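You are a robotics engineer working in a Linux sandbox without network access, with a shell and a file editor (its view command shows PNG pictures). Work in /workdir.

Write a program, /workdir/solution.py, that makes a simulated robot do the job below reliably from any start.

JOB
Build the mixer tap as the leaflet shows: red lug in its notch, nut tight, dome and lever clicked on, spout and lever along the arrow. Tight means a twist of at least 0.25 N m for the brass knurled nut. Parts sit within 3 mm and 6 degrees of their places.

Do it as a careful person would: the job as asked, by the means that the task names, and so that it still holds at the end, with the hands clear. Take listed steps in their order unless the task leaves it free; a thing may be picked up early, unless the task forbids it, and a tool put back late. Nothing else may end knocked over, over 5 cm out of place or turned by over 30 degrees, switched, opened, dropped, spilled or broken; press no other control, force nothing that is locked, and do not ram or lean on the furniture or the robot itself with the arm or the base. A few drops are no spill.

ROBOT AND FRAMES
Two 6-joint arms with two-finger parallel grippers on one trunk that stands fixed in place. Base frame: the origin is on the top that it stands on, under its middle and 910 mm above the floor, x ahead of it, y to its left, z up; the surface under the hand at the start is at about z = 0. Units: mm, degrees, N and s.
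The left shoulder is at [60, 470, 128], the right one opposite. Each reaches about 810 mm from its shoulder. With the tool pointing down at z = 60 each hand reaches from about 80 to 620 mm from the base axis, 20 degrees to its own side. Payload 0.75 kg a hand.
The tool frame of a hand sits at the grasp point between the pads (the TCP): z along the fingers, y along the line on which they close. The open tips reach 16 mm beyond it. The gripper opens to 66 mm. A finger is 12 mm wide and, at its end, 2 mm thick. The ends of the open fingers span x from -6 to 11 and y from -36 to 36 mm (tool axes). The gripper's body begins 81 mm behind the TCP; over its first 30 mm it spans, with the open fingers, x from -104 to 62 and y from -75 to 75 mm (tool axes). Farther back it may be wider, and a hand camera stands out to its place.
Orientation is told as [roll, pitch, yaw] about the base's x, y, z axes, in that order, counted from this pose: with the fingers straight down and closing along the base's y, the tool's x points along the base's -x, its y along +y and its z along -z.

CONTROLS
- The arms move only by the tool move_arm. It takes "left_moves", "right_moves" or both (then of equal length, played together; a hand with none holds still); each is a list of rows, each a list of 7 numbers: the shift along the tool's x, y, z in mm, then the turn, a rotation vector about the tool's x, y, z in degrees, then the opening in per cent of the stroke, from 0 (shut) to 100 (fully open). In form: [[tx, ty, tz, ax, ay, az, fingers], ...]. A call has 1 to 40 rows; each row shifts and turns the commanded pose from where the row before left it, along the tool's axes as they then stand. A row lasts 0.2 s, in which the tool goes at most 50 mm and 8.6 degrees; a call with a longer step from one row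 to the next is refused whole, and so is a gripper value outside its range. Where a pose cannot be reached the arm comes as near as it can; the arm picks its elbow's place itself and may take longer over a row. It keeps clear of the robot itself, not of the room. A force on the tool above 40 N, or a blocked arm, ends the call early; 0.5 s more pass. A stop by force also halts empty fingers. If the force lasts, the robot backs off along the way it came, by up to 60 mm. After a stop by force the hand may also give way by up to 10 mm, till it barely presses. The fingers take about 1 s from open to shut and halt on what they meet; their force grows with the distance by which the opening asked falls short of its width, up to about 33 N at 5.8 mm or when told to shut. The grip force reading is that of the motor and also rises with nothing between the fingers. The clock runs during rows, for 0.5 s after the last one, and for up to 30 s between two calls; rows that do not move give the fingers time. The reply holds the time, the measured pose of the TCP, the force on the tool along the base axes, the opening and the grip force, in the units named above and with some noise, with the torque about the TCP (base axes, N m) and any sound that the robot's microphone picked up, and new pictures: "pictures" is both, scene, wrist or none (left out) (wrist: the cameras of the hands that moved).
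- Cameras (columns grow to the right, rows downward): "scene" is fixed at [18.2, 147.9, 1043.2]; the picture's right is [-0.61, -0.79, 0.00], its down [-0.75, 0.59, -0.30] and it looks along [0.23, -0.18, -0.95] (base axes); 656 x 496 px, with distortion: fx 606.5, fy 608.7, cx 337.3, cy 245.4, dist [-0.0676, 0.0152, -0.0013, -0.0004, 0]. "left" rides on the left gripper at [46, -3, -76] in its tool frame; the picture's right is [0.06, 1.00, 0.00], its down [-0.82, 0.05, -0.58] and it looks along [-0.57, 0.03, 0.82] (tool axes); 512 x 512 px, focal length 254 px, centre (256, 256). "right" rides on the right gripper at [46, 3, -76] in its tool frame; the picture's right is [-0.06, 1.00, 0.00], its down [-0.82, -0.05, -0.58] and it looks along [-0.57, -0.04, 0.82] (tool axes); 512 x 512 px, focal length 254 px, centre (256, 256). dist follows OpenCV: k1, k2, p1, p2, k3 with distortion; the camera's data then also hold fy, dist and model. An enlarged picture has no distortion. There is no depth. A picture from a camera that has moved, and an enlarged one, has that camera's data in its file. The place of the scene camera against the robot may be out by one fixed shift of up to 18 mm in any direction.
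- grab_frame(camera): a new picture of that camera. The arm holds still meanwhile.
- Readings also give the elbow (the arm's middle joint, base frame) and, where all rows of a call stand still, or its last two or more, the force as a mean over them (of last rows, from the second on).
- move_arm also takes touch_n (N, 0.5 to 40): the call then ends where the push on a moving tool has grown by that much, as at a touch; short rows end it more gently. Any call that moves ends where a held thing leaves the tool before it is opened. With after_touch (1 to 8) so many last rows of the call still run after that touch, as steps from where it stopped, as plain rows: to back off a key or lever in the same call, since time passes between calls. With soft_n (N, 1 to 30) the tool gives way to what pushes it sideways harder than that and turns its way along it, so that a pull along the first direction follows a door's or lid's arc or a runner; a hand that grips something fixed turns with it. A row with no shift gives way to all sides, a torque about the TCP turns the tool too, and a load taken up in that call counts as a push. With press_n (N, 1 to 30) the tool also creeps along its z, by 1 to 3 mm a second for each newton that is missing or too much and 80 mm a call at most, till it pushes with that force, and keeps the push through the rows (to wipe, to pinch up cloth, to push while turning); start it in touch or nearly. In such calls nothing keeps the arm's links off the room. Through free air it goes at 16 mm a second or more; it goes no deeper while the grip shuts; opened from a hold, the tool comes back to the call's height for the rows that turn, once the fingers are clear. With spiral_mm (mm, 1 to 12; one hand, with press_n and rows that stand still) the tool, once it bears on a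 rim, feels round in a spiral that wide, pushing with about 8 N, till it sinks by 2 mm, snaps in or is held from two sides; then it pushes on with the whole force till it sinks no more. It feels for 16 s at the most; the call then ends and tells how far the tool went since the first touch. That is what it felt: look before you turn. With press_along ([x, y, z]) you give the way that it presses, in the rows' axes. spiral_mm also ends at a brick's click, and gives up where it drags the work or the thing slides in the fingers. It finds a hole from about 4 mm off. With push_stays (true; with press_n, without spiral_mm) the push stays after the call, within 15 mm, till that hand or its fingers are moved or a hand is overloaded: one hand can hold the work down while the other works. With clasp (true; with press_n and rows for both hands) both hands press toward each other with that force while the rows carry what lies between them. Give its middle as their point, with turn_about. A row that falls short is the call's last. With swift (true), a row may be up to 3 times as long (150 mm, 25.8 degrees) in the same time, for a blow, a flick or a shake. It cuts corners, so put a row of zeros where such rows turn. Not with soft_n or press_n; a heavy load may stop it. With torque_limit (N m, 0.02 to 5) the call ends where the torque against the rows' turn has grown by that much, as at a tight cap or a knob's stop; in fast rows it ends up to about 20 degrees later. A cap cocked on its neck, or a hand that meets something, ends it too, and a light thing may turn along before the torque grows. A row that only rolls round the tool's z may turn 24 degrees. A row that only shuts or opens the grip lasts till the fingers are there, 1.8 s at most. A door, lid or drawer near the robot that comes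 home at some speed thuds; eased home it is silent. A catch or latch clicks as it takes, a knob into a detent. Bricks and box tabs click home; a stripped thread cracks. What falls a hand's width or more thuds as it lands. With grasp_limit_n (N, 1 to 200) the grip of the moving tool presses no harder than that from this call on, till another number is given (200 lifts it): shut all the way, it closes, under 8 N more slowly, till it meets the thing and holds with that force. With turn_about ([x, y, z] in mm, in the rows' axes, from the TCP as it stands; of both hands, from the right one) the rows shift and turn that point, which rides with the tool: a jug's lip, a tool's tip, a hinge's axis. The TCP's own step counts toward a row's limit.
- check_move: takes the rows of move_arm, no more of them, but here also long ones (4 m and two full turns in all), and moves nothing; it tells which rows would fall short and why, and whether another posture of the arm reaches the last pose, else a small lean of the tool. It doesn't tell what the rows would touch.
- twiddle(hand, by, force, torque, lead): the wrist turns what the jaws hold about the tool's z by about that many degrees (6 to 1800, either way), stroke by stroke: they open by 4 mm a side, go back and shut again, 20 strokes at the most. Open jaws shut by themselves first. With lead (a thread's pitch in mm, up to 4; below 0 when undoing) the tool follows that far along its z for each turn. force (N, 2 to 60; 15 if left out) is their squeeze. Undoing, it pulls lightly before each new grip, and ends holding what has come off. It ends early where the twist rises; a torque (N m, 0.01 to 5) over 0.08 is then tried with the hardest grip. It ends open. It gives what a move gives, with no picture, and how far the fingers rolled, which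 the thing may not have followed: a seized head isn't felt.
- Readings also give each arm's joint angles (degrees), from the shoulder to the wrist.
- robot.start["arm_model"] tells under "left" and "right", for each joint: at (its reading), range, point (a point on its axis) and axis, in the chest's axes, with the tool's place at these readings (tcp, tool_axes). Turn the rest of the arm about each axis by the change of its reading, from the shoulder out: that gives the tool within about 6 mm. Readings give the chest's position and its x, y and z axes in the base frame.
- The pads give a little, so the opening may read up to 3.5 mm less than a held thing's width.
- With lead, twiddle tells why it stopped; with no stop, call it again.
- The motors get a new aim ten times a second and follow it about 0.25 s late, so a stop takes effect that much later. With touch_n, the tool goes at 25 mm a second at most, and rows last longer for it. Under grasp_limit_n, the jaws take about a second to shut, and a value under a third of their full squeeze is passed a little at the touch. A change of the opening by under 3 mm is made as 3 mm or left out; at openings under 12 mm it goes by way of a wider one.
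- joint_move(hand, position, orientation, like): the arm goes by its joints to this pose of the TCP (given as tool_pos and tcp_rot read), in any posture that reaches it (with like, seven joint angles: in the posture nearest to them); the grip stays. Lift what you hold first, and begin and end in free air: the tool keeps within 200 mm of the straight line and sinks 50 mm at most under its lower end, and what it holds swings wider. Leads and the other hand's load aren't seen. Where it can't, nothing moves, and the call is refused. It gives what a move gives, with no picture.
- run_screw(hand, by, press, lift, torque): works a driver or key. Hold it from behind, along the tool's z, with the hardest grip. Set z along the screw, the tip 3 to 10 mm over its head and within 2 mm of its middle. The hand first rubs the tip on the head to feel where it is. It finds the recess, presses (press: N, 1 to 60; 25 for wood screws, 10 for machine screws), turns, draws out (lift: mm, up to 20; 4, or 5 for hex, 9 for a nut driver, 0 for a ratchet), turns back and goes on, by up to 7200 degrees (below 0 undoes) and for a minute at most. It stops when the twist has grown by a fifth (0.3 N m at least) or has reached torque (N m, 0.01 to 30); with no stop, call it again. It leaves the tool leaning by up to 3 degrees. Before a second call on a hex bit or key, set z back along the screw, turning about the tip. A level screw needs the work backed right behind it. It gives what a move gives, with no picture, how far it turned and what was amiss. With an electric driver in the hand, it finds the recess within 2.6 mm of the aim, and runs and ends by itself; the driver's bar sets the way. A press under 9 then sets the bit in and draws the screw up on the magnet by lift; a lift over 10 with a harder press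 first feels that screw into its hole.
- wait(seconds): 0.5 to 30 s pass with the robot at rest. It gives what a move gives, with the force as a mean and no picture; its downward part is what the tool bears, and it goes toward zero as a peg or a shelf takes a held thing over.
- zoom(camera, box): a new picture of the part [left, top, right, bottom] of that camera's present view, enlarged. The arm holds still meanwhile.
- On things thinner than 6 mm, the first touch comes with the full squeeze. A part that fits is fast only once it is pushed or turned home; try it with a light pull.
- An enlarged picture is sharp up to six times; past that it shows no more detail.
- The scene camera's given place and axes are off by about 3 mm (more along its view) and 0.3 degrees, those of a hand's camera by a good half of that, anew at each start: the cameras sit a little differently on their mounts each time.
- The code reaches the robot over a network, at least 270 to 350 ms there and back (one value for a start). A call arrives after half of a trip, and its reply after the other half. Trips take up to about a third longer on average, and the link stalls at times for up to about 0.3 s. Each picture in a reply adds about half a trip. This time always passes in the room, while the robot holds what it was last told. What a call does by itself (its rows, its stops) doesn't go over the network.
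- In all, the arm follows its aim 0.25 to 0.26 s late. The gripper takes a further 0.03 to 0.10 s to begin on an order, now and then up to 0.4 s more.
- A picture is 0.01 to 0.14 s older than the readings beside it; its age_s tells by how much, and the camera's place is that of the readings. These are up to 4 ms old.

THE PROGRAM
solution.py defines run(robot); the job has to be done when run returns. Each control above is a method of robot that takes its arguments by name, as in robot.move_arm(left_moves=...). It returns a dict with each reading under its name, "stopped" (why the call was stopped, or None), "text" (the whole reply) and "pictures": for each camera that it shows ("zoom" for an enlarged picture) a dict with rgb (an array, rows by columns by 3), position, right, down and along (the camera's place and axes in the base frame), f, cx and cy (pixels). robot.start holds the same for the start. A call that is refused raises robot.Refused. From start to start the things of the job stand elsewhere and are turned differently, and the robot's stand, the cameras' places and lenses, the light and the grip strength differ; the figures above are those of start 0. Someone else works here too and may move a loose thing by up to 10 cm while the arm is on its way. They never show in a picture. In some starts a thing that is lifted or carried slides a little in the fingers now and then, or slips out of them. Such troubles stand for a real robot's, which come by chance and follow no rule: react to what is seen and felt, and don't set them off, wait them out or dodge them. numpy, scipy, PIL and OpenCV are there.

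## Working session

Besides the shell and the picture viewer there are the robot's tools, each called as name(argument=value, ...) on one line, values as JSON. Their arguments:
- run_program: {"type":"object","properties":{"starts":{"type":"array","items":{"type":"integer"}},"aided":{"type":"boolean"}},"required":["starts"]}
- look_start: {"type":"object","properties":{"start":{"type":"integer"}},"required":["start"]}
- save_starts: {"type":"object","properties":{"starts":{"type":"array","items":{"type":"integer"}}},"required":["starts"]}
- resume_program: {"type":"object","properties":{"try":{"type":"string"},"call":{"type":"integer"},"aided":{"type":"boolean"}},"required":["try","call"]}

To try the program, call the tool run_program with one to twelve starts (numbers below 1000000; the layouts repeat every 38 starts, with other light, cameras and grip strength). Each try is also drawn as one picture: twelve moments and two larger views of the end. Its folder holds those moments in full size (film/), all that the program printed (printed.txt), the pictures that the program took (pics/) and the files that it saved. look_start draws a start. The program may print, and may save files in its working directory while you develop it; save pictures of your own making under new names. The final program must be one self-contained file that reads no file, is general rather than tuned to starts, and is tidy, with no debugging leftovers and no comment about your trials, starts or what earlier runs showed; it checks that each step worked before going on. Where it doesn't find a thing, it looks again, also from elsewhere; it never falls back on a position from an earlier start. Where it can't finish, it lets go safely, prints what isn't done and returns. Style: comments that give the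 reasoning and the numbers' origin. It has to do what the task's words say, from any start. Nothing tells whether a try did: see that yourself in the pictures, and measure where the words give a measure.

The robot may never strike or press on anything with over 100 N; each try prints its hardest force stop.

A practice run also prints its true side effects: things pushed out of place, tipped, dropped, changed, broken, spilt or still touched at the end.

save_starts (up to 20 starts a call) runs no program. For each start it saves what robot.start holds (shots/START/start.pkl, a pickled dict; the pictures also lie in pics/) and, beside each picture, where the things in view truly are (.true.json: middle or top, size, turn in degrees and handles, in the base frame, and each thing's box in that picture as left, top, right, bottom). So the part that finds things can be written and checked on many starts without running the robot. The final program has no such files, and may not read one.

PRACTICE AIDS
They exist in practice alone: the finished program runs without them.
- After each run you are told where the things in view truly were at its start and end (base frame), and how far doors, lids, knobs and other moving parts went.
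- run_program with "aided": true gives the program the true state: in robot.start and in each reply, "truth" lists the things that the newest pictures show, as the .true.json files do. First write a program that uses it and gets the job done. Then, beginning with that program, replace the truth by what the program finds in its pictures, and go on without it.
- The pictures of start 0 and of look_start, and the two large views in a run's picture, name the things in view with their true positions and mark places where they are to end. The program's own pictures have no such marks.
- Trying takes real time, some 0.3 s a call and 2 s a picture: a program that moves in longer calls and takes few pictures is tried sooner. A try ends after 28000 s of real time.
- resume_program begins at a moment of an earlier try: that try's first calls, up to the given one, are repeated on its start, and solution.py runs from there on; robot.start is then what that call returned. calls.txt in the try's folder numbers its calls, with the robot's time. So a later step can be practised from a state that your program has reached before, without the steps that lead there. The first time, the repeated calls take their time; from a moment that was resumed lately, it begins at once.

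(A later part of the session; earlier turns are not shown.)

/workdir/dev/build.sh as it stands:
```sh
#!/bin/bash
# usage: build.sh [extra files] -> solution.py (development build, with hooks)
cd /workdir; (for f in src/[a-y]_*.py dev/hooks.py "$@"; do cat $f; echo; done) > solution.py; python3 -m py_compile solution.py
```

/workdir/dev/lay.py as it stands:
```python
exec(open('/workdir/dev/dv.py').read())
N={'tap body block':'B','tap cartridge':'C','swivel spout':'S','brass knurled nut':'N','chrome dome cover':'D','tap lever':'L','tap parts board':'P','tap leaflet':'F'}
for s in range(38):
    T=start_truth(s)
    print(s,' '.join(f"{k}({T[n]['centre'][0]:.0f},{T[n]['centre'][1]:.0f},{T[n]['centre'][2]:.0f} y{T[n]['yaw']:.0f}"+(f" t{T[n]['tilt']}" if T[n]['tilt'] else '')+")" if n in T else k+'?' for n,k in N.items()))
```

```bash
cd /workdir; sed -n 1,270p src/k_job.py
```

```text
# ---------------------------------------------------------------------------------------------
# The job
# ---------------------------------------------------------------------------------------------
# The leaflet's order, and the heights of each part's origin over the block's top: clear of all
# that is on the tap, meeting the rim that it has to pass, resting loosely, and home.
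Seat = namedtuple("Seat", "clear meets rests home")
SEATS = {"spout": Seat(93, 93, 11, 9), "cartridge": Seat(93, 93, 64.6, 64.6),
         "nut": Seat(130.6, 93, 85.9, 81.2), "dome": Seat(130.6, 109, 65.5, 63.5),
         "lever": Seat(130.6, 130.6, 121.5, 120)}
CLICKING = ("spout", "dome", "lever")
HEADED = ("spout", "cartridge", "lever")  # these end in line with the block; the others are round
PITCH = 1.5
TIGHT = 0.5  # N m: twice what is asked, as the reading carries up to 0.2 of the joints' friction
TAP_TOP = [(x, y, z) for x in (-40, 40) for y in (-40, 40) for z in (0, 110)]


class Job(Bench):
    """Builds the tap. Each step is chosen from what was last seen, so that a slip or a thing that
    has been moved only means looking again."""

    def __init__(self, robot):
        super().__init__(robot)
        self.fast = set()  # the parts that have clicked, and the nut once it is tight
        self.last_seen = None  # where the part in hand was when it went missing

    def on_axis(self, z, angle=0.0):
        return self.poses["block"] @ shift(z=z) @ turn(Z, angle)

    def held(self, hand):
        """The held part's pose in the block's axes."""
        return inv(self.poses["block"]) @ hand.pose @ hand.hold

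    def press(self, hand, newtons, rows, **options):
        hand.press(-self.poses["block"][:3, 2], newtons, rows, **options)
        log('  press', newtons, options, untwist(self.held(hand)), txt(hand))  #DBG
        self.check_grip(hand)

    # -- looking --------------------------------------------------------------------------------
    def refit(self, hand, name, pose, mm, degrees):
        """A part's pose from one picture, with the hand staying where it is."""
        points = carry(pose, skin_of(SHAPES[name][:1]) if name == "spout" else SKINS[name])
        if name == "spout":
            points = np.vstack([points, carry(pose @ TUBE, [(0, 0, 45)])])
        view = hand.look(points, 4 + mm)
        others = placed(self.tap(name), self.poses["block"])
        for wider in (1, 3):
            fit = fit_shape(SHAPES[name], [view], pose, doubt(mm * wider, degrees * wider, frame(GRIPS[name][1] * Z)),
                            reach=4 * wider, others=others, guesses=60 * wider)
            if fit.score > FOUND:
                break
        log(' refit', name, fit.score, round(fit.seen), wider, untwist(inv(pose) @ fit.pose)); keep('refit ' + name, view, [(name, fit.pose)])  #DBG
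        if fit.score < 0.2:
            raise Missing(name)
        return fit.pose

    def refit_hold(self, hand):
        self.check_grip(hand)
        pose = self.refit(hand, hand.load, hand.pose @ hand.hold, 2, 3)
        hand.hold = inv(hand.pose) @ pose

    def refit_block(self, views, others, but=None):
        """The arm's errors change a little with its posture, so the block is fitted anew in the
        posture in which it is worked on."""
        block = self.poses["block"]
        for wider in (1, 6):
            cov = doubt(1, 0.5, inv(block) @ views[0].pose) + doubt(
                (1.5 * wider, 1.5 * wider, 0.5), (0.2, 0.2, 0.6 * wider))
            fit = fit_shape(self.tap(but), views, block, cov, reach=4.5 * wider, others=others,
                            guesses=40 * wider, slack=0.12 * len(views) ** 1.5)
            if fit.score > FOUND:
                break
        log(' block', fit.score, round(fit.seen), wider, 'top moved', carry(inv(block) @ fit.pose, [0, 0, 93]) - [0, 0, 93], rotvec(inv(block) @ fit.pose))  #DBG
        [keep('block', view, [('block', fit.pose)] + [(n, fit.pose @ s) for n, s in self.seated.items() if n != but]) for view in views]  #DBG
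        if fit.score < 0.2:
            raise Missing("block")
        self.set_block(fit.pose)

    def check(self, name):
        """Measures how a part sits on the tap."""
        seat, believed = SEATS[name], self.seated[name]
        points = [(x, y, z) for x in (-35, 35) for y in (-35, 35) for z in (0, believed[2, 3] + 60)]
        if name in ("spout", "lever"):
            points += list(carry(believed, [(100, 0, 60 if name == "spout" else 40)]))
        views = self.close_views(carry(self.poses["block"], points), 215, ["block", *self.seated])
        self.refit_block(views, placed(SHAPES[name], self.poses[name]), name)
        others = placed(self.tap(name), self.poses["block"])
        starts = [self.poses[name]] + [self.on_axis(z, yaw(believed)) for z in
                                       np.arange(seat.home, believed[2, 3] + 12, 8)]
        fit = max((fit_shape(SHAPES[name], views, start, doubt((1.5, 1.5, 4), (2.5, 2.5, 4)), reach=6,
                             others=others, guesses=60, slack=0.3) for start in starts), key=lambda fit: fit.score)
        if name == "cartridge":
            start, red = lug_turned(views, fit.pose, others)
            log('  red', red, yaw(inv(fit.pose) @ start))  #DBG
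            if red > 0.15:
                fit = fit_shape(SHAPES[name], views, start, doubt(1, (1, 1, 3)), reach=3, others=others, slack=0.3)
        log('check', name, fit.score, round(fit.seen), untwist(inv(self.poses["block"]) @ fit.pose)); [keep('check ' + name, view, [(name, fit.pose)]) for view in views]  #DBG
        if fit.score < 0.22:
            raise Missing(name)
        self.note(name, fit.pose)

    def note(self, name, pose):
        """Takes down a part's pose, and whether that is on the tap."""
        self.poses[name] = pose
        seat = inv(self.poses["block"]) @ pose
        self.seated.pop(name, None)
        if np.hypot(*seat[:2, 3]) < 25 and tilt(seat) < 40:
            self.seated[name] = seat

    def engaged(self, name, seat):
        """Whether a part at this pose in the block's axes needs no more than pushing or turning."""
        low = SEATS[name].meets - 4 if name == "spout" else SEATS[name].rests + 3.5
        in_line = name not in ("cartridge", "lever") or abs(yaw(seat)) < 12
        return seat[2, 3] < low and np.hypot(*seat[:2, 3]) < 5 and tilt(seat) < 14 and in_line

    def is_home(self, name):
        """By the last check, whose heights are good to about 1 mm."""
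        seat = self.seated.get(name)
        return (seat is not None and (name == "cartridge" or name in self.fast)
                and seat[2, 3] < SEATS[name].home + 2.8
                and (name not in HEADED or abs(yaw(seat)) < (3 if name == "spout" else 6)))

    # -- taking and leaving ---------------------------------------------------------------------
    def check_grip(self, hand):
        # The pads give, so the opening reads up to 3.5 mm less than the width.
        if not -6 < hand.gap - hand.width < 5:
            raise Missing(hand.load)

    def take(self, hand, name, grasp):
        """Closes the fingers on the part, after a last look from just short of it."""
        hand.opening = grasp.opening
        self.go(hand, self.poses[name] @ grasp.tool @ shift(z=-45))
        self.note(name, self.refit(hand, name, self.poses[name], 2, 1.5))
        tool = self.poses[name] @ grasp.tool
        hand.settle(tool @ shift(z=-35), 1.5)
        hand.line(tool, 8)
        self.shut(hand, name, grasp)

    def shut(self, hand, name, grasp):
        hand.settle(self.poses[name] @ grasp.tool, 1.2)
        hand.grip(0)
        log(' shut', name, txt(hand))  #DBG
        hand.load, hand.width, hand.hold = name, grasp.width, inv(hand.pose) @ self.poses[name]
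        self.check_grip(hand)

    def release(self, hand):
        """Lets go of the part where it is, and draws the fingers back."""
        self.note(hand.load, hand.pose @ hand.hold)
        hand.load = None
        hand.grip(min(STROKE, hand.width + 22))
        self.back_off(hand)

    def back_off(self, hand):
        for away in (hand.pose @ shift(z=-45), shift(z=40) @ hand.pose, hand.pose @ shift(z=-25)):
            if straight(hand.links, hand.joints, away, 8, 3) is not None:
                return hand.line(away, 8)

    def set_down(self, hand, pose):
        """Stands the held part at a pose on the top, the board or the block."""
        self.go(hand, shift(z=28) @ pose @ inv(hand.hold))
        hand.settle(shift(z=7) @ pose @ inv(hand.hold), 2.0)
        for _ in range(4):
            height = hand.pose[2, 3]
            hand.press(-Z, 2, 6)
            if height - hand.pose[2, 3] < 1.5:
                break
        self.release(hand)

    # -- bringing a part to the tap -------------------------------------------------------------
    def swivel_room(self):
        """The headings of the spout, in steps of 15 degrees, from which it swivels to the arrow
        without striking anything. They may pass 180 degrees, where the long way round is free."""
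        solids = self.solids(["block", "spout"])
        free = [0]
        for step in (15, -15):
            for angle in range(step, 22 * step, step):
                if min(clear_of(solids, carry(self.on_axis(z, angle), SKINS["spout"])).min()
                       for z in (9, 100)) < 28:
                    break
                free.append(angle)
        return free

    def ways_home(self, name):
        """A part may go on at another heading than its last one, and be taken afresh there."""
        seat = SEATS[name]
        angles = {"spout": self.swivel_room, "lever": lambda: [0]}.get(name, lambda: range(-180, 180, 15))()
        return [Way(3 + abs(angle) / 90 if angle and name in HEADED else 0,
                    [self.on_axis(z, angle) for z in (seat.clear + 12, max(seat.home, 55))]) for angle in angles]

    def ways_aside(self, name):
        """Where no grasp serves both here and on the tap, the part is first set down in a better
        pose: upright on the block or in its own place, or from overturned onto its side."""
        pose, block = self.poses[name], self.poses["block"]
        here = shift(*middle_of(name, pose)[:2], carry(pose, SKINS[name])[:, 2].min()) @ turn(Z, yaw(block))
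        places = [(0, UPRIGHT, block @ shift(x, y)) for x, y in ((75, 54), (75, -54), (135, 54), (135, -54))]
        places += [(8, UPRIGHT, here)] + [(20, stance, here) for stance in (SIDE, FLANK) if tilt(pose) > 125]
        if name == "spout":  # it does not stand without its rest
            places = [(0, stance, here) for stance in (SIDE, FLANK)]
        solids = self.solids([name, "block"])
        ways = []
        for (cost, stance, place), angle in itertools.product(places, range(-180, 180, 15)):
            end = place @ turn(Z, angle) @ resting(name, stance, 0)
            change = untwist(inv(pose) @ end)
            anew = np.linalg.norm(change[:3]) > 80 or np.linalg.norm(change[3:]) > 40
            if anew and clear_of(solids, carry(end, SKINS[name])).min() > 8:
                ways.append(Way(cost + abs(angle) / 40 * (name == "lever"), [shift(z=28) @ end, end]))
        return ways

    def mount(self, name):
        """Takes the part and puts it onto the tap, or at least into a better pose."""
        homeward = choose_grasp(self.room, name, self.ways_home(name), ["block", *self.seated])
        choice = homeward or choose_grasp(self.room, name, self.ways_aside(name))
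        if choice is None:
            raise Trouble(f"neither hand can take the {name}")
        hand, grasp, way = choice
        angle = yaw(inv(self.poses["block"]) @ way.poses[-1])
        self.take(hand, name, grasp)
        was_on = self.seated.pop(name, None)
        lift = 30 if was_on is None else max(SEATS[name].clear + 10 - was_on[2, 3], 15)
        hand.line(shift(z=lift) @ hand.pose, 8)
        self.refit_hold(hand)
        if not homeward:
            self.set_down(hand, way.poses[-1])
            return
        snaps = hand.snaps
        self.hover(hand, angle)
        if name == "spout" and grasp.width < 30:
            self.hang(hand, angle)
        else:
            self.sink(hand, angle)
            if name in CLICKING and grasp.cost < 1.5 and (name == "dome" or abs(angle) < 1):
                self.click(hand, snaps)
            self.press(hand, 1, 8)
        self.release(hand)

    def hover(self, hand, angle):
        """Brings the held part over the tap, sees both in the same posture, and lines them up."""
        seat = SEATS[hand.load]

        def aim(z):
            return self.on_axis(z, angle) @ inv(hand.hold)

        self.go(hand, aim(seat.clear + 12))
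        for _ in range(3):
            self.refit_hold(hand)
            view = hand.look(carry(self.poses["block"], TAP_TOP), 5)
            self.refit_block([view], placed(SHAPES[hand.load], hand.pose @ hand.hold))
            off = np.hypot(*self.held(hand)[:2, 3])
            hand.settle(aim(seat.clear + 7), 1.2, hand.hold[:3, 3])
            if off < 6:
                break
        hand.settle(aim(seat.meets + 3), 0.8, hand.hold[:3, 3])
        log(' above', untwist(self.held(hand)), txt(hand))  #DBG

    def hang(self, hand, angle):
        """Slips the spout's ring over the body. A grip on the tube cannot push, so this goes by
        position, and a look tells whether the ring has gone along or has been held up."""
        for z in (86, 74, 62):
            hand.settle(self.on_axis(z, angle) @ inv(hand.hold), 1.5, hand.hold[:3, 3])
            self.refit_hold(hand)
            log(' hang', z, untwist(self.held(hand)), txt(hand))  #DBG
            if self.held(hand)[2, 3] > z + 4:
                break
        if self.held(hand)[2, 3] > 80:
            raise Trouble("the spout's ring has caught on the body")

    def sink(self, hand, angle):
        """Lowers the held part with a light push until it rests. Where it is held up, it feels
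        round for the opening, or turns to and fro for the notch or the stem's square."""
        name, seat = hand.load, SEATS[hand.load]
        goal = seat.rests + 2.5
```

```bash
cd /workdir; sed -n 271,520p src/k_job.py
```

```text
        if name == "cartridge" and abs(angle) > 1:
            goal += 7  # the lug comes to lie on the rim
        if self.held(hand)[2, 3] > seat.meets:
            hand.line(self.on_axis(seat.meets - 3, angle) @ inv(hand.hold), 4)
        stalls = 0
        while True:
            height = self.held(hand)[2, 3]
            # A push of 5 N lowers the hand by about 3 mm a row.
            self.press(hand, 5 + 2 * stalls, int(np.clip((height - seat.rests) / 3 + 4, 5, 20)))
            if self.held(hand)[2, 3] < goal:
                return
            if height - self.held(hand)[2, 3] < 1:
                stalls += 1
                if stalls > 3:
                    raise Trouble(f"the {name} does not go down")
                if name == "cartridge" and height < seat.rests + 10 or name == "lever" and stalls == 2:
                    for turned in (4 * stalls, -8 * stalls, 4 * stalls):
                        self.press(hand, 3, 3 * abs(turned) // 4 + 2, turned=turned)
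                        if self.held(hand)[2, 3] < goal:
                            break
                elif height > seat.rests + 8 or name == "lever":
                    self.press(hand, 6, 5, spiral_mm=2 + stalls)

    # -- making it fast -------------------------------------------------------------------------
    def click(self, hand, snaps):
        """Pushes the held part harder and harder until one more snap has been heard."""
        for newtons in (10, 14, 18, 22, 26, 30):
            if hand.snaps == snaps:
                self.press(hand, newtons, 6)
        # Beyond what press_n gives, the command is led deeper, up to the robot's own stop at 40 N.
        down = hand.links.tool(hand.q)[:3, :3].T @ -self.poses["block"][:3, 2]
        for _ in range(8):
            if hand.snaps > snaps or hand.move([np.r_[1.5 * down, 0, 0, 0]] + [np.zeros(6)] * 3):
                break
            log('  deeper', untwist(self.held(hand)), txt(hand))  #DBG
        if hand.snaps > snaps:
            self.fast.add(hand.load)

    def arc(self, hand, tool, degrees, lead=0.0, step=7.0):
        """Joint angles that carry this pose of the tool round the tap's axis."""
        block, path = self.poses["block"], [hand.joints]
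        for angle in np.linspace(0, degrees, int(abs(degrees) / step) + 2)[1:]:
            about = block @ shift(z=lead * angle / 360) @ turn(Z, angle) @ inv(block)
            path.append(hand.links.solve(about @ tool, path[-1]))
            if hand.links.margin(path[-1]) < 0:
                raise Trouble("a turn is out of reach")
        return path[1:]

    def push_home(self, name):
        """Takes a part that sits loosely on the tap, swivels it if it is the spout, and clicks it on."""
        angle = yaw(self.seated[name])
        degrees = 0.0
        if name == "spout":
            free = self.swivel_room()
            degrees = -min((angle, angle - 360 * np.sign(angle)), key=lambda a: abs(a) + 10 * max(
                a - max(free), min(free) - a, 0))
        by_nozzle = name in self.fast
        options = nozzle_grasps() if by_nozzle else [grasp for grasp in grasps(name) if grasp.cost < 3]
        z = SEATS[name].rests
        choice = choose_stroke(self.room, name, options, self.on_axis(z, angle), degrees, ["block", *self.seated])
        if choice is None:
            raise Trouble(f"neither hand can reach the {name} on the tap")
        hand, grasp, arc = choice
        snaps = hand.snaps
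        self.take(hand, name, grasp)
        angle = yaw(self.seated.pop(name))
        if not by_nozzle:
            hand.settle(self.on_axis(self.held(hand)[2, 3], angle) @ inv(hand.hold), 2.0, hand.hold[:3, 3])
            self.sink(hand, angle)
            self.press(hand, 1, 6)
        if name == "spout":
            z = self.held(hand)[2, 3]
            hand.follow(self.arc(hand, self.on_axis(z, angle) @ inv(hand.hold), arc, step=3), spin=4)
            if arc == degrees:
                self.refit_hold(hand)
                hand.settle(self.on_axis(z) @ inv(hand.hold), 1.0)
            log(' swivelled', untwist(self.held(hand)), txt(hand))  #DBG
        if arc == degrees and not by_nozzle:
            self.click(hand, snaps)
            self.press(hand, 1, 8)
        elif hand.snaps > snaps:
            self.fast.add(name)
        self.release(hand)

    def screw(self):
        """Runs the nut down in strokes, clockwise, and tightens it. Before each new grip the nut is
        seen afresh, so that the fingers close round it and do not drag the block."""
        self.note("nut", self.poses["block"] @ shift(*self.seated["nut"][:3, 3]))
        options = [grasp for grasp in grasps("nut") if grasp.cost < 3]
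        choice = choose_stroke(self.room, "nut", options, self.poses["nut"], -300, ["block", *self.seated])
        if choice is None:
            raise Trouble("neither hand can reach the nut on the tap")
        hand, grasp, arc = choice
        self.take(hand, "nut", grasp)
        turned = 0.0
        while True:
            self.seated.pop("nut")
            start = self.held(hand)
            tool = self.on_axis(start[2, 3]) @ grasp.tool
            went = self.stroke(hand, tool, arc)
            turned -= went
            log(' stroke', round(went), round(turned), untwist(self.held(hand)), txt(hand))  #DBG
            # From its first thread to its seat the nut takes three turns.
            if "nut" in self.fast or turned > 5 * 360:
                break
            z = self.held(hand)[2, 3]
            hand.load = None
            hand.grip(STROKE)
            hand.follow(self.arc(hand, self.on_axis(z, went) @ grasp.tool, -went))
            seen = inv(self.poses["block"]) @ self.refit(hand, "nut", self.on_axis(z), 2, 1)
            self.set_block(self.poses["block"] @ shift(*seen[:2, 3]))
            self.note("nut", self.on_axis(seen[2, 3]))
            self.shut(hand, "nut", grasp)
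        self.release(hand)

    def stroke(self, hand, tool, arc):
        """One stroke of the nut, slow enough that the stop on torque comes within 0.5 N m. Gives
        how far it went."""
        def resistance():
            return hand.torque @ self.poses["block"][:3, 2]

        went, first = 0.0, yaw(self.held(hand))
        while went > arc + 2:
            block = self.poses["block"]
            here = block @ shift(z=PITCH * went / 360) @ turn(Z, went) @ inv(block) @ tool
            part = max(arc - went, -75)
            stopped = hand.follow(self.arc(hand, here, part, PITCH, 2.4), torque_limit=0.2)
            self.check_grip(hand)
            went += wrap(yaw(self.held(hand)) - first - went)
            log('  turned', round(went, 1), stopped, resistance(), untwist(self.held(hand))[:3], txt(hand))  #DBG
            if stopped or resistance() > 0.25:
                # The wrist gives a degree for 0.14 N m. If it is the seat, the hand stays behind.
                before = yaw(self.held(hand))
                for _ in range(14):
                    if resistance() > TIGHT:
                        self.fast.add("nut")
                        return went
                    if wrap(before - yaw(self.held(hand))) > 5:
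                        break
                    hand.follow(self.arc(hand, hand.pose, -1.0))
                    log('   step', round(wrap(yaw(self.held(hand)) - first), 2), resistance(), txt(hand))  #DBG
                went += wrap(yaw(self.held(hand)) - first - went)
            if part > -75 and not stopped:
                break
        return went

    # -- the whole ------------------------------------------------------------------------------
    def advance(self, name):
        """One step toward having this part home, and a look at what came of it."""
        if name not in self.poses:
            self.search(name, self.last_seen)
            self.note(name, self.poses[name])
        if name not in self.seated or not self.engaged(name, self.seated[name]):
            self.mount(name)
        elif name == "nut":
            self.screw()
        elif name == "cartridge":
            self.mount(name)
        else:
            self.push_home(name)
        self.look_at(name)

    def look_at(self, name):
        if name in self.seated:
            self.check(name)
        elif name in self.poses:
            self.last_seen = middle_of(name, self.poses[name])
            self.inspect(name, [self.poses[name]])

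    def let_go(self):
        """Frees the hands after a trouble. A part that is still held stays on the tap if it is
        well on, and otherwise goes back to where it was taken."""
        for hand in self.hands:
            if hand.load:
                name, seat = hand.load, self.held(hand)
                on_tap = np.hypot(*seat[:2, 3]) < 8 and seat[2, 3] < SEATS[name].meets - 8
                if hand.gap < hand.width - 12:
                    hand.load = None
                    self.note(name, hand.pose @ hand.hold)
                    hand.grip(STROKE)
                    self.back_off(hand)
                elif on_tap or np.linalg.norm((hand.pose @ hand.hold - self.poses[name])[:3, 3]) < 8:
                    hand.press(-Z, 1, 8)
                    self.release(hand)
                else:
                    hand.line(shift(z=20) @ hand.pose, 6)
                    self.set_down(hand, self.poses[name])
            elif not self.parked(hand):
                self.back_off(hand)

    def build(self, name):
        trouble = None
        for _ in range(14):
            try:
                if trouble:
                    log('TROUBLE', repr(trouble))  #DBG
                    self.let_go()
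                    self.recover(name, trouble)
                    trouble = None
                if self.is_home(name):
                    return
                self.advance(name)
            except (Trouble, self.robot.Refused) as error:
                log(traceback.format_exc(limit=-3))  #DBG
                trouble = error
        raise Lost(f"the {name} is not home")

    def recover(self, name, trouble):
        """Looks again at whatever may have changed."""
        if isinstance(trouble, Missing) and trouble.args[0] == "block":
            self.find_block(min(self.hands, key=self.parked))
            self.refit_block(self.close_views(carry(self.poses["block"], TAP_TOP), 260, ["block", *self.seated]), [])
        if name in self.seated and isinstance(trouble, Missing) and trouble.args[0] == name:
            try:
                self.check(name)
            except Missing as missing:
                if missing.args[0] == "block":
                    raise
                self.last_seen = self.poses.pop(name)[:3, 3]
                del self.seated[name]
        elif name in self.poses and carry(self.poses[name], SKINS[name])[:, 2].min() > BLOCK_TOP + 12 and name not in self.seated:
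            self.last_seen = self.poses.pop(name)[:3, 3]
        else:
            self.look_at(name)

    def run(self):
        self.map_room(self.calibrate())
        for name in SEATS:
            log('=====', name, self.hands[0].reply['time_s'], self.hands[1].reply['time_s'])  #DBG
            self.build(name)
        # The work above it may have swivelled the spout.
        self.check("spout")
        self.build("spout")


def run(robot):
    job = Job(robot)
    try:
        job.run()
        print("The tap is built.")
    except (Trouble, Lost, robot.Refused) as error:
        log(traceback.format_exc())  #DBG
        print(f"Stopped: {error}. Not done: {', '.join(name for name in SEATS if not job.is_home(name))}.")
    for step in (job.let_go, *(lambda hand=hand: job.park(hand) for hand in job.hands)):
        try:
            step()
        except (Trouble, robot.Refused) as error:
            print(f"The hands may not be clear: {error}.")
```

```bash
cd /workdir; dev/build.sh; cat dev/showp.py; cat dev/dv.py; python3 dev/lay.py 2>&1 | head -45
```

```text
exec(open('/workdir/dev/dv.py').read())
def untab(d):
    v=View(d,d['pose']);v.free=np.unpackbits(d['free'])[:v.rgb.shape[0]*v.rgb.shape[1]].reshape(v.rgb.shape[:2]);return v
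def loadp(r):
    if not str(r).count('_'): r=lastrun(r)
    elif not r.startswith('/'): r='/workdir/runs/'+r
    P=[]
    with open(r+'/pics.pkl','rb') as f:
        try:
            while True:
                x=pickle.load(f);P+=x if isinstance(x,list) else [x]
        except EOFError: pass
    return P
if __name__=='__main__':
    P=loadp(sys.argv[1])
    if len(sys.argv)==2: print([(i,p[0]) for i,p in enumerate(P)]);sys.exit()
    idx=[]
    for a in sys.argv[2].split(','):
        if a[0].isalpha(): idx+=[i for i,p in enumerate(P) if a in p[0]]
        elif '-' in a[1:]: idx+=range(int(a.split('-')[0]),min(int(a.split('-')[1])+1,len(P)))
        else: idx.append(int(a)%len(P))
    sz=int(sys.argv[3]) if len(sys.argv)>3 else 400
    ims=[]
    for i in idx:
        im=cv2.resize(overlay(untab(P[i][1]),[(SHAPES[n],T) for n,T in P[i][2]],1,.6),(sz,sz),interpolation=cv2.INTER_AREA);cv2.putText(im,f'{i} {P[i][0]}',(3,14),0,.5,(0,255,0),1);ims.append(im)
    grid(ims,1600//sz,'p')
import sys,json,pickle,glob,time
for _f in sorted(glob.glob('/workdir/src/[a-y]_*.py')): exec(compile(open(_f).read(),_f,'exec'))
from PIL import Image
np.set_printoptions(precision=2,suppress=True,linewidth=170)
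def loadpic(f):
    p=json.load(open(f[:-4]+'.json'))
    for k in('position','right','down','along'): p[k]=np.array(p[k])
    p['rgb']=np.array(Image.open(f).convert('RGB')); return p
def overlay(view,items,s=1,step=1.0,gamma=.75,text=None,crop=None):
    im=(255*(view.rgb/255.)**gamma).astype(np.uint8)
    im=cv2.resize(im,None,fx=s,fy=s,interpolation=cv2.INTER_CUBIC)
    cols=[(0,255,0),(255,0,255),(0,255,255),(255,255,0),(255,0,0),(80,80,255)]
    allu=[]
    for k,(sh,T) in enumerate(items):
        P,D,w=seen_edges(sh,carry(inv(T),view.pose[:3,3]),step)
        u=view.project(carry(T,P));u=u[view.shows(u)]*s;allu.append(u)
        for x,y in u.astype(int): im[y,x]=cols[k%6]
    if crop is not None and len(np.vstack(allu)):
        u=np.vstack(allu);c=(u.min(0)+u.max(0))/2;h=int(max(u.max(0)-u.min(0))/2+20)
        im=np.pad(im,((h,h),(h,h),(0,0)))[int(c[1]):int(c[1])+2*h,int(c[0]):int(c[0])+2*h]
        im=cv2.resize(im,(crop,crop),interpolation=cv2.INTER_AREA)
    im=np.ascontiguousarray(im)
    if text: cv2.putText(im,text,(3,14),0,.5,(0,255,0),1)
    return im
def grid(ims,cols,out):
    h=max(i.shape[0] for i in ims);w=max(i.shape[1] for i in ims)
    W=np.zeros((h*((len(ims)+cols-1)//cols),w*min(cols,len(ims)),3),np.uint8)
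    for k,i in enumerate(ims): W[h*(k//cols):h*(k//cols)+i.shape[0],w*(k%cols):w*(k%cols)+i.shape[1]]=i
    Image.fromarray(W).save('/workdir/v/'+out+'.png')
def start_truth(s):
    T={}
    for c in ('scene','left','right'):
        for t in json.load(open(f'/workdir/shots/{s%38}/pics/000_{c}.true.json'))['things']: T[t['name']]=t
    return T
def lastrun(s): return sorted(glob.glob(f'/workdir/runs/*_start{s}'))[-1]
0 B(226,-31,84 y-19) C(195,138,42 y-85) S(295,-255,34 y154 t90) N(258,241,23 y177) D(295,152,36 y71) L(344,345,28 y91) P(289,-15,40 y-91) F(612,-30,133 y-98)
1 B(330,-11,84 y6) C(170,-59,42 y93) S(256,-276,27 y-92 t90) N(435,355,19 y-5 t12) D(132,79,33 y-169 t13) L(322,352,19 y-34) P(296,0,40 y-90) F(589,30,133 y-86)
2 B(311,-44,84 y130) C(137,216,42 y67) S(315,-331,25 y-67 t90) N(272,260,23 y-61) D(321,180,36 y-168) L(388,283,28 y156) P(285,-31,40 y-87) F(587,4,133 y-95)
3 B(202,-11,84 y-16) C(143,239,42 y-71) S(255,-177,67 y-1) N(248,340,23 y142) D(159,359,36 y-164) L(340,247,28 y-93) P(255,23,40 y-91) F(598,-81,133 y-89)
4 B(226,-80,84 y-178) C(318,94,42 y-14) S(273,-244,33 y168 t90) N(393,350,19 y-12 t13) D(279,181,36 y-86) L(230,386,19 y-17) P(288,-14,40 y-86) F(595,-3,133 y-82)
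5 B(308,5,84 y-151) C(94,307,16 y-93 t90) S(272,-270,30 y16 t90) N(227,360,22 y-127 t21) D(299,209,36 y-89) L(350,305,28 y16) P(296,14,40 y-89) F(567,-132,133 y-91)
6 B(218,26,84 y-23) C(226,185,42 y-92) S(307,-290,30 y174 t90) N(197,324,23 y-85) D(104,329,33 y-121 t13) L(343,255,28 y64) P(251,-2,40 y-90) F(566,-10,133 y-91)
7 B(256,0,84 y-90) C(78,126,18 y94 t90) S(238,-264,29 y-141 t90) N(279,294,23 y-169) D(301,195,36 y-90) L(222,376,19 y171) P(296,0,40 y-90) F(611,-32,133 y-82)
8 B(291,25,84 y3) C(192,220,42 y84) S(289,-304,26 y99 t86) N(278,250,23 y39) D(178,-105,36 y5) L(271,335,14 y1 t30) P(263,-28,40 y-97) F(604,-84,133 y-86)
9 B(223,34,84 y-173) C(156,369,33 y48) S(302,-253,30 y100 t90) N(265,341,20 y81 t16) D(161,240,36 y-16) L(433,285,28 y35) P(271,-12,40 y-94) F(603,-72,133 y-95)
10 B(277,-82,84 y61) C(184,117,42 y-111) S(230,-308,30 y-14 t90) N(223,298,19 y-91 t13) D(283,111,36 y89) L(338,367,19 y121) P(296,-62,40 y-90) F(597,-79,133 y-102)
11 B(226,-52,84 y38) C? S(326,-283,30 y28 t90) N(242,372,14 y-128) D(339,138,36 y-15) L(363,397,19 y64) P(290,-26,40 y-92) F(599,81,133 y-81)
12 B(201,4,84 y-92) C(58,135,16 y-100 t90) S(285,-242,30 y-13 t90) N(279,269,23 y134) D(280,171,36 y179) L(352,294,28 y87) P(241,2,40 y-92) F(555,12,133 y-83)
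13 B(297,7,84 y-18) C(281,172,42 y44) S(289,-200,67 y-2) N(297,290,23 y-3) D(163,291,36 y82) L(437,307,28 y-64) P(291,0,40 y-92) F(589,-48,133 y-93)
14 B(290,28,84 y-180) C(174,222,42 y-89) S(325,-190,30 y119 t90) N(335,261,23 y-65) D(153,359,32 y-68 t11) L(451,281,28 y-16) P(293,12,40 y-91) F?
15 B(248,-47,84 y-94) C(163,149,42 y-100) S(248,-325,27 y-103 t90) N(288,210,23 y16) D(139,230,33 y15 t12) L(323,306,13 y-11 t28) P(288,-49,40 y-94) F(606,4,133 y-87)
16 B(198,45,84 y173) C(258,-106,42 y-14) S(273,-266,25 y96 t90) N(170,261,23 y16) D(242,205,36 y-88) L(336,307,28 y-120) P(245,10,40 y-88) F(564,26,133 y-95)
17 B(244,-17,84 y-90) C(148,270,42 y-156) S(177,-191,29 y178 t95) N(255,282,23 y-89) D(315,163,36 y-60) L(376,284,28 y19) P(284,-17,40 y-90) F(563,-12,133 y-90)
18 B(208,-57,84 y-139) C(143,357,33 y178) S(260,-262,30 y88 t90) N(265,335,20 y74 t15) D(296,171,36 y-97) L(427,308,15 y-28 t34) P(266,-22,40 y-97) F(599,-57,133 y-92)
19 B(209,8,84 y99) C(167,293,42 y-89) S(301,-172,67 y1) N(206,375,21 y10 t19) D(210,206,36 y-9) L(440,337,28 y-32) P(293,28,40 y-89) F(592,-66,133 y-80)
20 B(244,-78,84 y-25) C(142,128,42 y135) S(290,-338,25 y-50 t90) N(274,362,14 y69) D(280,152,36 y-92) L(391,364,19 y173) P(268,-43,40 y-92) F(584,-124,133 y-84)
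21 B(246,-13,84 y-89) C(188,145,42 y-91) S(326,-229,30 y89 t90) N(220,347,19 y98 t12) D(142,261,36 y-180) L(384,366,12 y127 t25) P(286,-13,40 y-89) F(594,-21,133 y-81)
22 B(190,35,84 y8) C(84,210,18 y84 t90) S(209,-270,25 y101 t90) N(356,352,19 y0 t13) D(289,195,36 y-98) L(228,328,28 y48) P(256,3,40 y-98) F(609,24,133 y-102)
23 B(292,-2,84 y-176) C(167,163,42 y-90) S(296,-246,30 y74 t90) N(288,287,23 y59) D(251,153,36 y126) L(392,213,28 y-93) P(308,2,40 y-90) F(596,54,133 y-96)
24 B(284,-35,84 y-81) C(136,67,33 y-81) S(345,-298,29 y100 t86) N(209,280,23 y-94) D(230,160,36 y-97) L(393,352,19 y-43) P(308,-41,40 y-89) F(601,-69,133 y-97)
25 B(188,14,80 y-174 t3) C(138,263,42 y115) S(293,-228,67 y2) N(210,328,19 y-11 t13) D(250,-134,36 y-56) L(349,336,15 y166 t33) P(279,-28,40 y-88) F?
26 B(252,-44,84 y-14) C(163,171,42 y17) S(264,-287,30 y19 t90) N(306,272,23 y-22) D(273,187,36 y-67) L(426,208,28 y-82) P(290,-13,40 y-91) F(591,25,133 y-84)
27 B(233,-72,84 y-177) C(89,291,18 y90 t90) S(281,-315,25 y118 t90) N(255,333,19 y-143 t14) D(181,177,36 y173) L(340,240,28 y9) P(265,-26,40 y-94) F(599,-95,133 y-87)
28 B(284,-44,84 y132) C(102,210,18 y81 t90) S(295,-244,67 y-2) N(274,223,23 y-13) D(310,150,36 y-92) L(372,316,28 y78) P(297,-44,40 y-92) F(617,-44,133 y-87)
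29 B(295,-18,84 y139) C(460,385,18 y-8 t90) S(317,-294,35 y161 t90) N(219,248,23 y114) D(339,181,36 y-5) L(335,293,28 y-79) P(304,-17,40 y-91) F(612,-17,133 y-94)
30 B(306,-3,84 y-10) C(284,168,42 y-177) S(318,-284,26 y-70 t90) N(262,331,23 y-123) D(130,313,34 y-32 t18) L(390,257,28 y127) P(289,2,40 y-89) F(605,-50,133 y-101)
31 B(292,-16,84 y-83) C(191,295,42 y-118) S(288,-200,67 y-3) N(289,340,23 y-110) D(326,202,36 y151) L(433,295,28 y54) P(291,0,40 y-93) F(610,-28,133 y-95)
32 B(253,-28,84 y-88) C(82,76,19 y92 t90) S(266,-275,30 y117 t90) N(226,282,23 y-178) D(290,169,36 y-88) L(392,251,28 y75) P(293,-26,40 y-88) F(598,-102,133 y-83)
33 B(194,-76,80 y-177 t3) C(147,50,42 y-70) S(245,-226,30 y22 t90) N(240,372,14 y-27) D(304,101,36 y155) L(411,373,13 y90 t20) P(290,-12,40 y-91) F(595,-11,133 y-101)
34 B(227,10,84 y11) C(163,177,42 y-68) S(189,-205,33 y155 t90) N(214,297,23 y72) D(233,201,36 y-89) L(356,312,28 y63) P(252,17,40 y-90) F(536,-100,133 y-93)
35 B(276,19,84 y146) C(193,196,42 y-66) S(189,-194,32 y-171 t90) N(218,357,22 y90 t22) D(284,205,36 y-91) L(365,345,28 y-4) P(275,10,40 y-91) F(600,99,133 y-97)
36 B(220,-11,84 y-28) C(172,167,42 y-72) S(312,-289,27 y-50 t90) N(295,366,14 y43) D(140,307,33 y49 t14) L(422,312,31 y-124 t14) P(288,-11,40 y-93) F(596,-94,133 y-90)
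37 B(220,-35,84 y-111) C(169,213,42 y56) S(314,-338,25 y-58 t90) N(354,234,23 y114) D(311,156,36 y-93) L(232,437,19 y144) P(294,-38,40 y-93) F(586,20,133 y-94)
```

run_program(starts=[13])

```text
start 13: the program ran to its end; ended at 765 s after 287 calls; force stops 0; side effects: none; picture: runs/018_start13/film.png
truly, at the start (base frame, mm): tap body block middle [297.0, 7.0, 84.0], turned -18.0 degrees; tap cartridge middle [281.0, 172.0, 42.0], turned 44.0 degrees; swivel spout middle [289.0, -200.0, 67.0], turned -2.0 degrees; brass knurled nut middle [297.0, 290.0, 23.0], turned -3.0 degrees; chrome dome cover middle [163.0, 291.0, 36.0], turned 82.0 degrees; tap lever middle [437.0, 307.0, 28.0], turned -64.0 degrees; tap parts board middle [291.0, 0.0, 40.0], turned -92.0 degrees; tap leaflet middle [589.0, -48.0, 133.0], turned -93.0 degrees
truly, at the end (base frame, mm): tap body block middle [296.0, 9.0, 84.0], turned -18.0 degrees; tap cartridge middle [238.0, 26.0, 164.0], turned -18.0 degrees; swivel spout middle [321.0, 1.0, 133.0], turned -18.0 degrees; brass knurled nut middle [239.0, 28.0, 161.0], turned 110.0 degrees; chrome dome cover middle [239.0, 28.0, 157.0], turned 79.0 degrees; tap lever middle [275.0, 16.0, 205.0], turned -18.0 degrees
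The tap is built.
```

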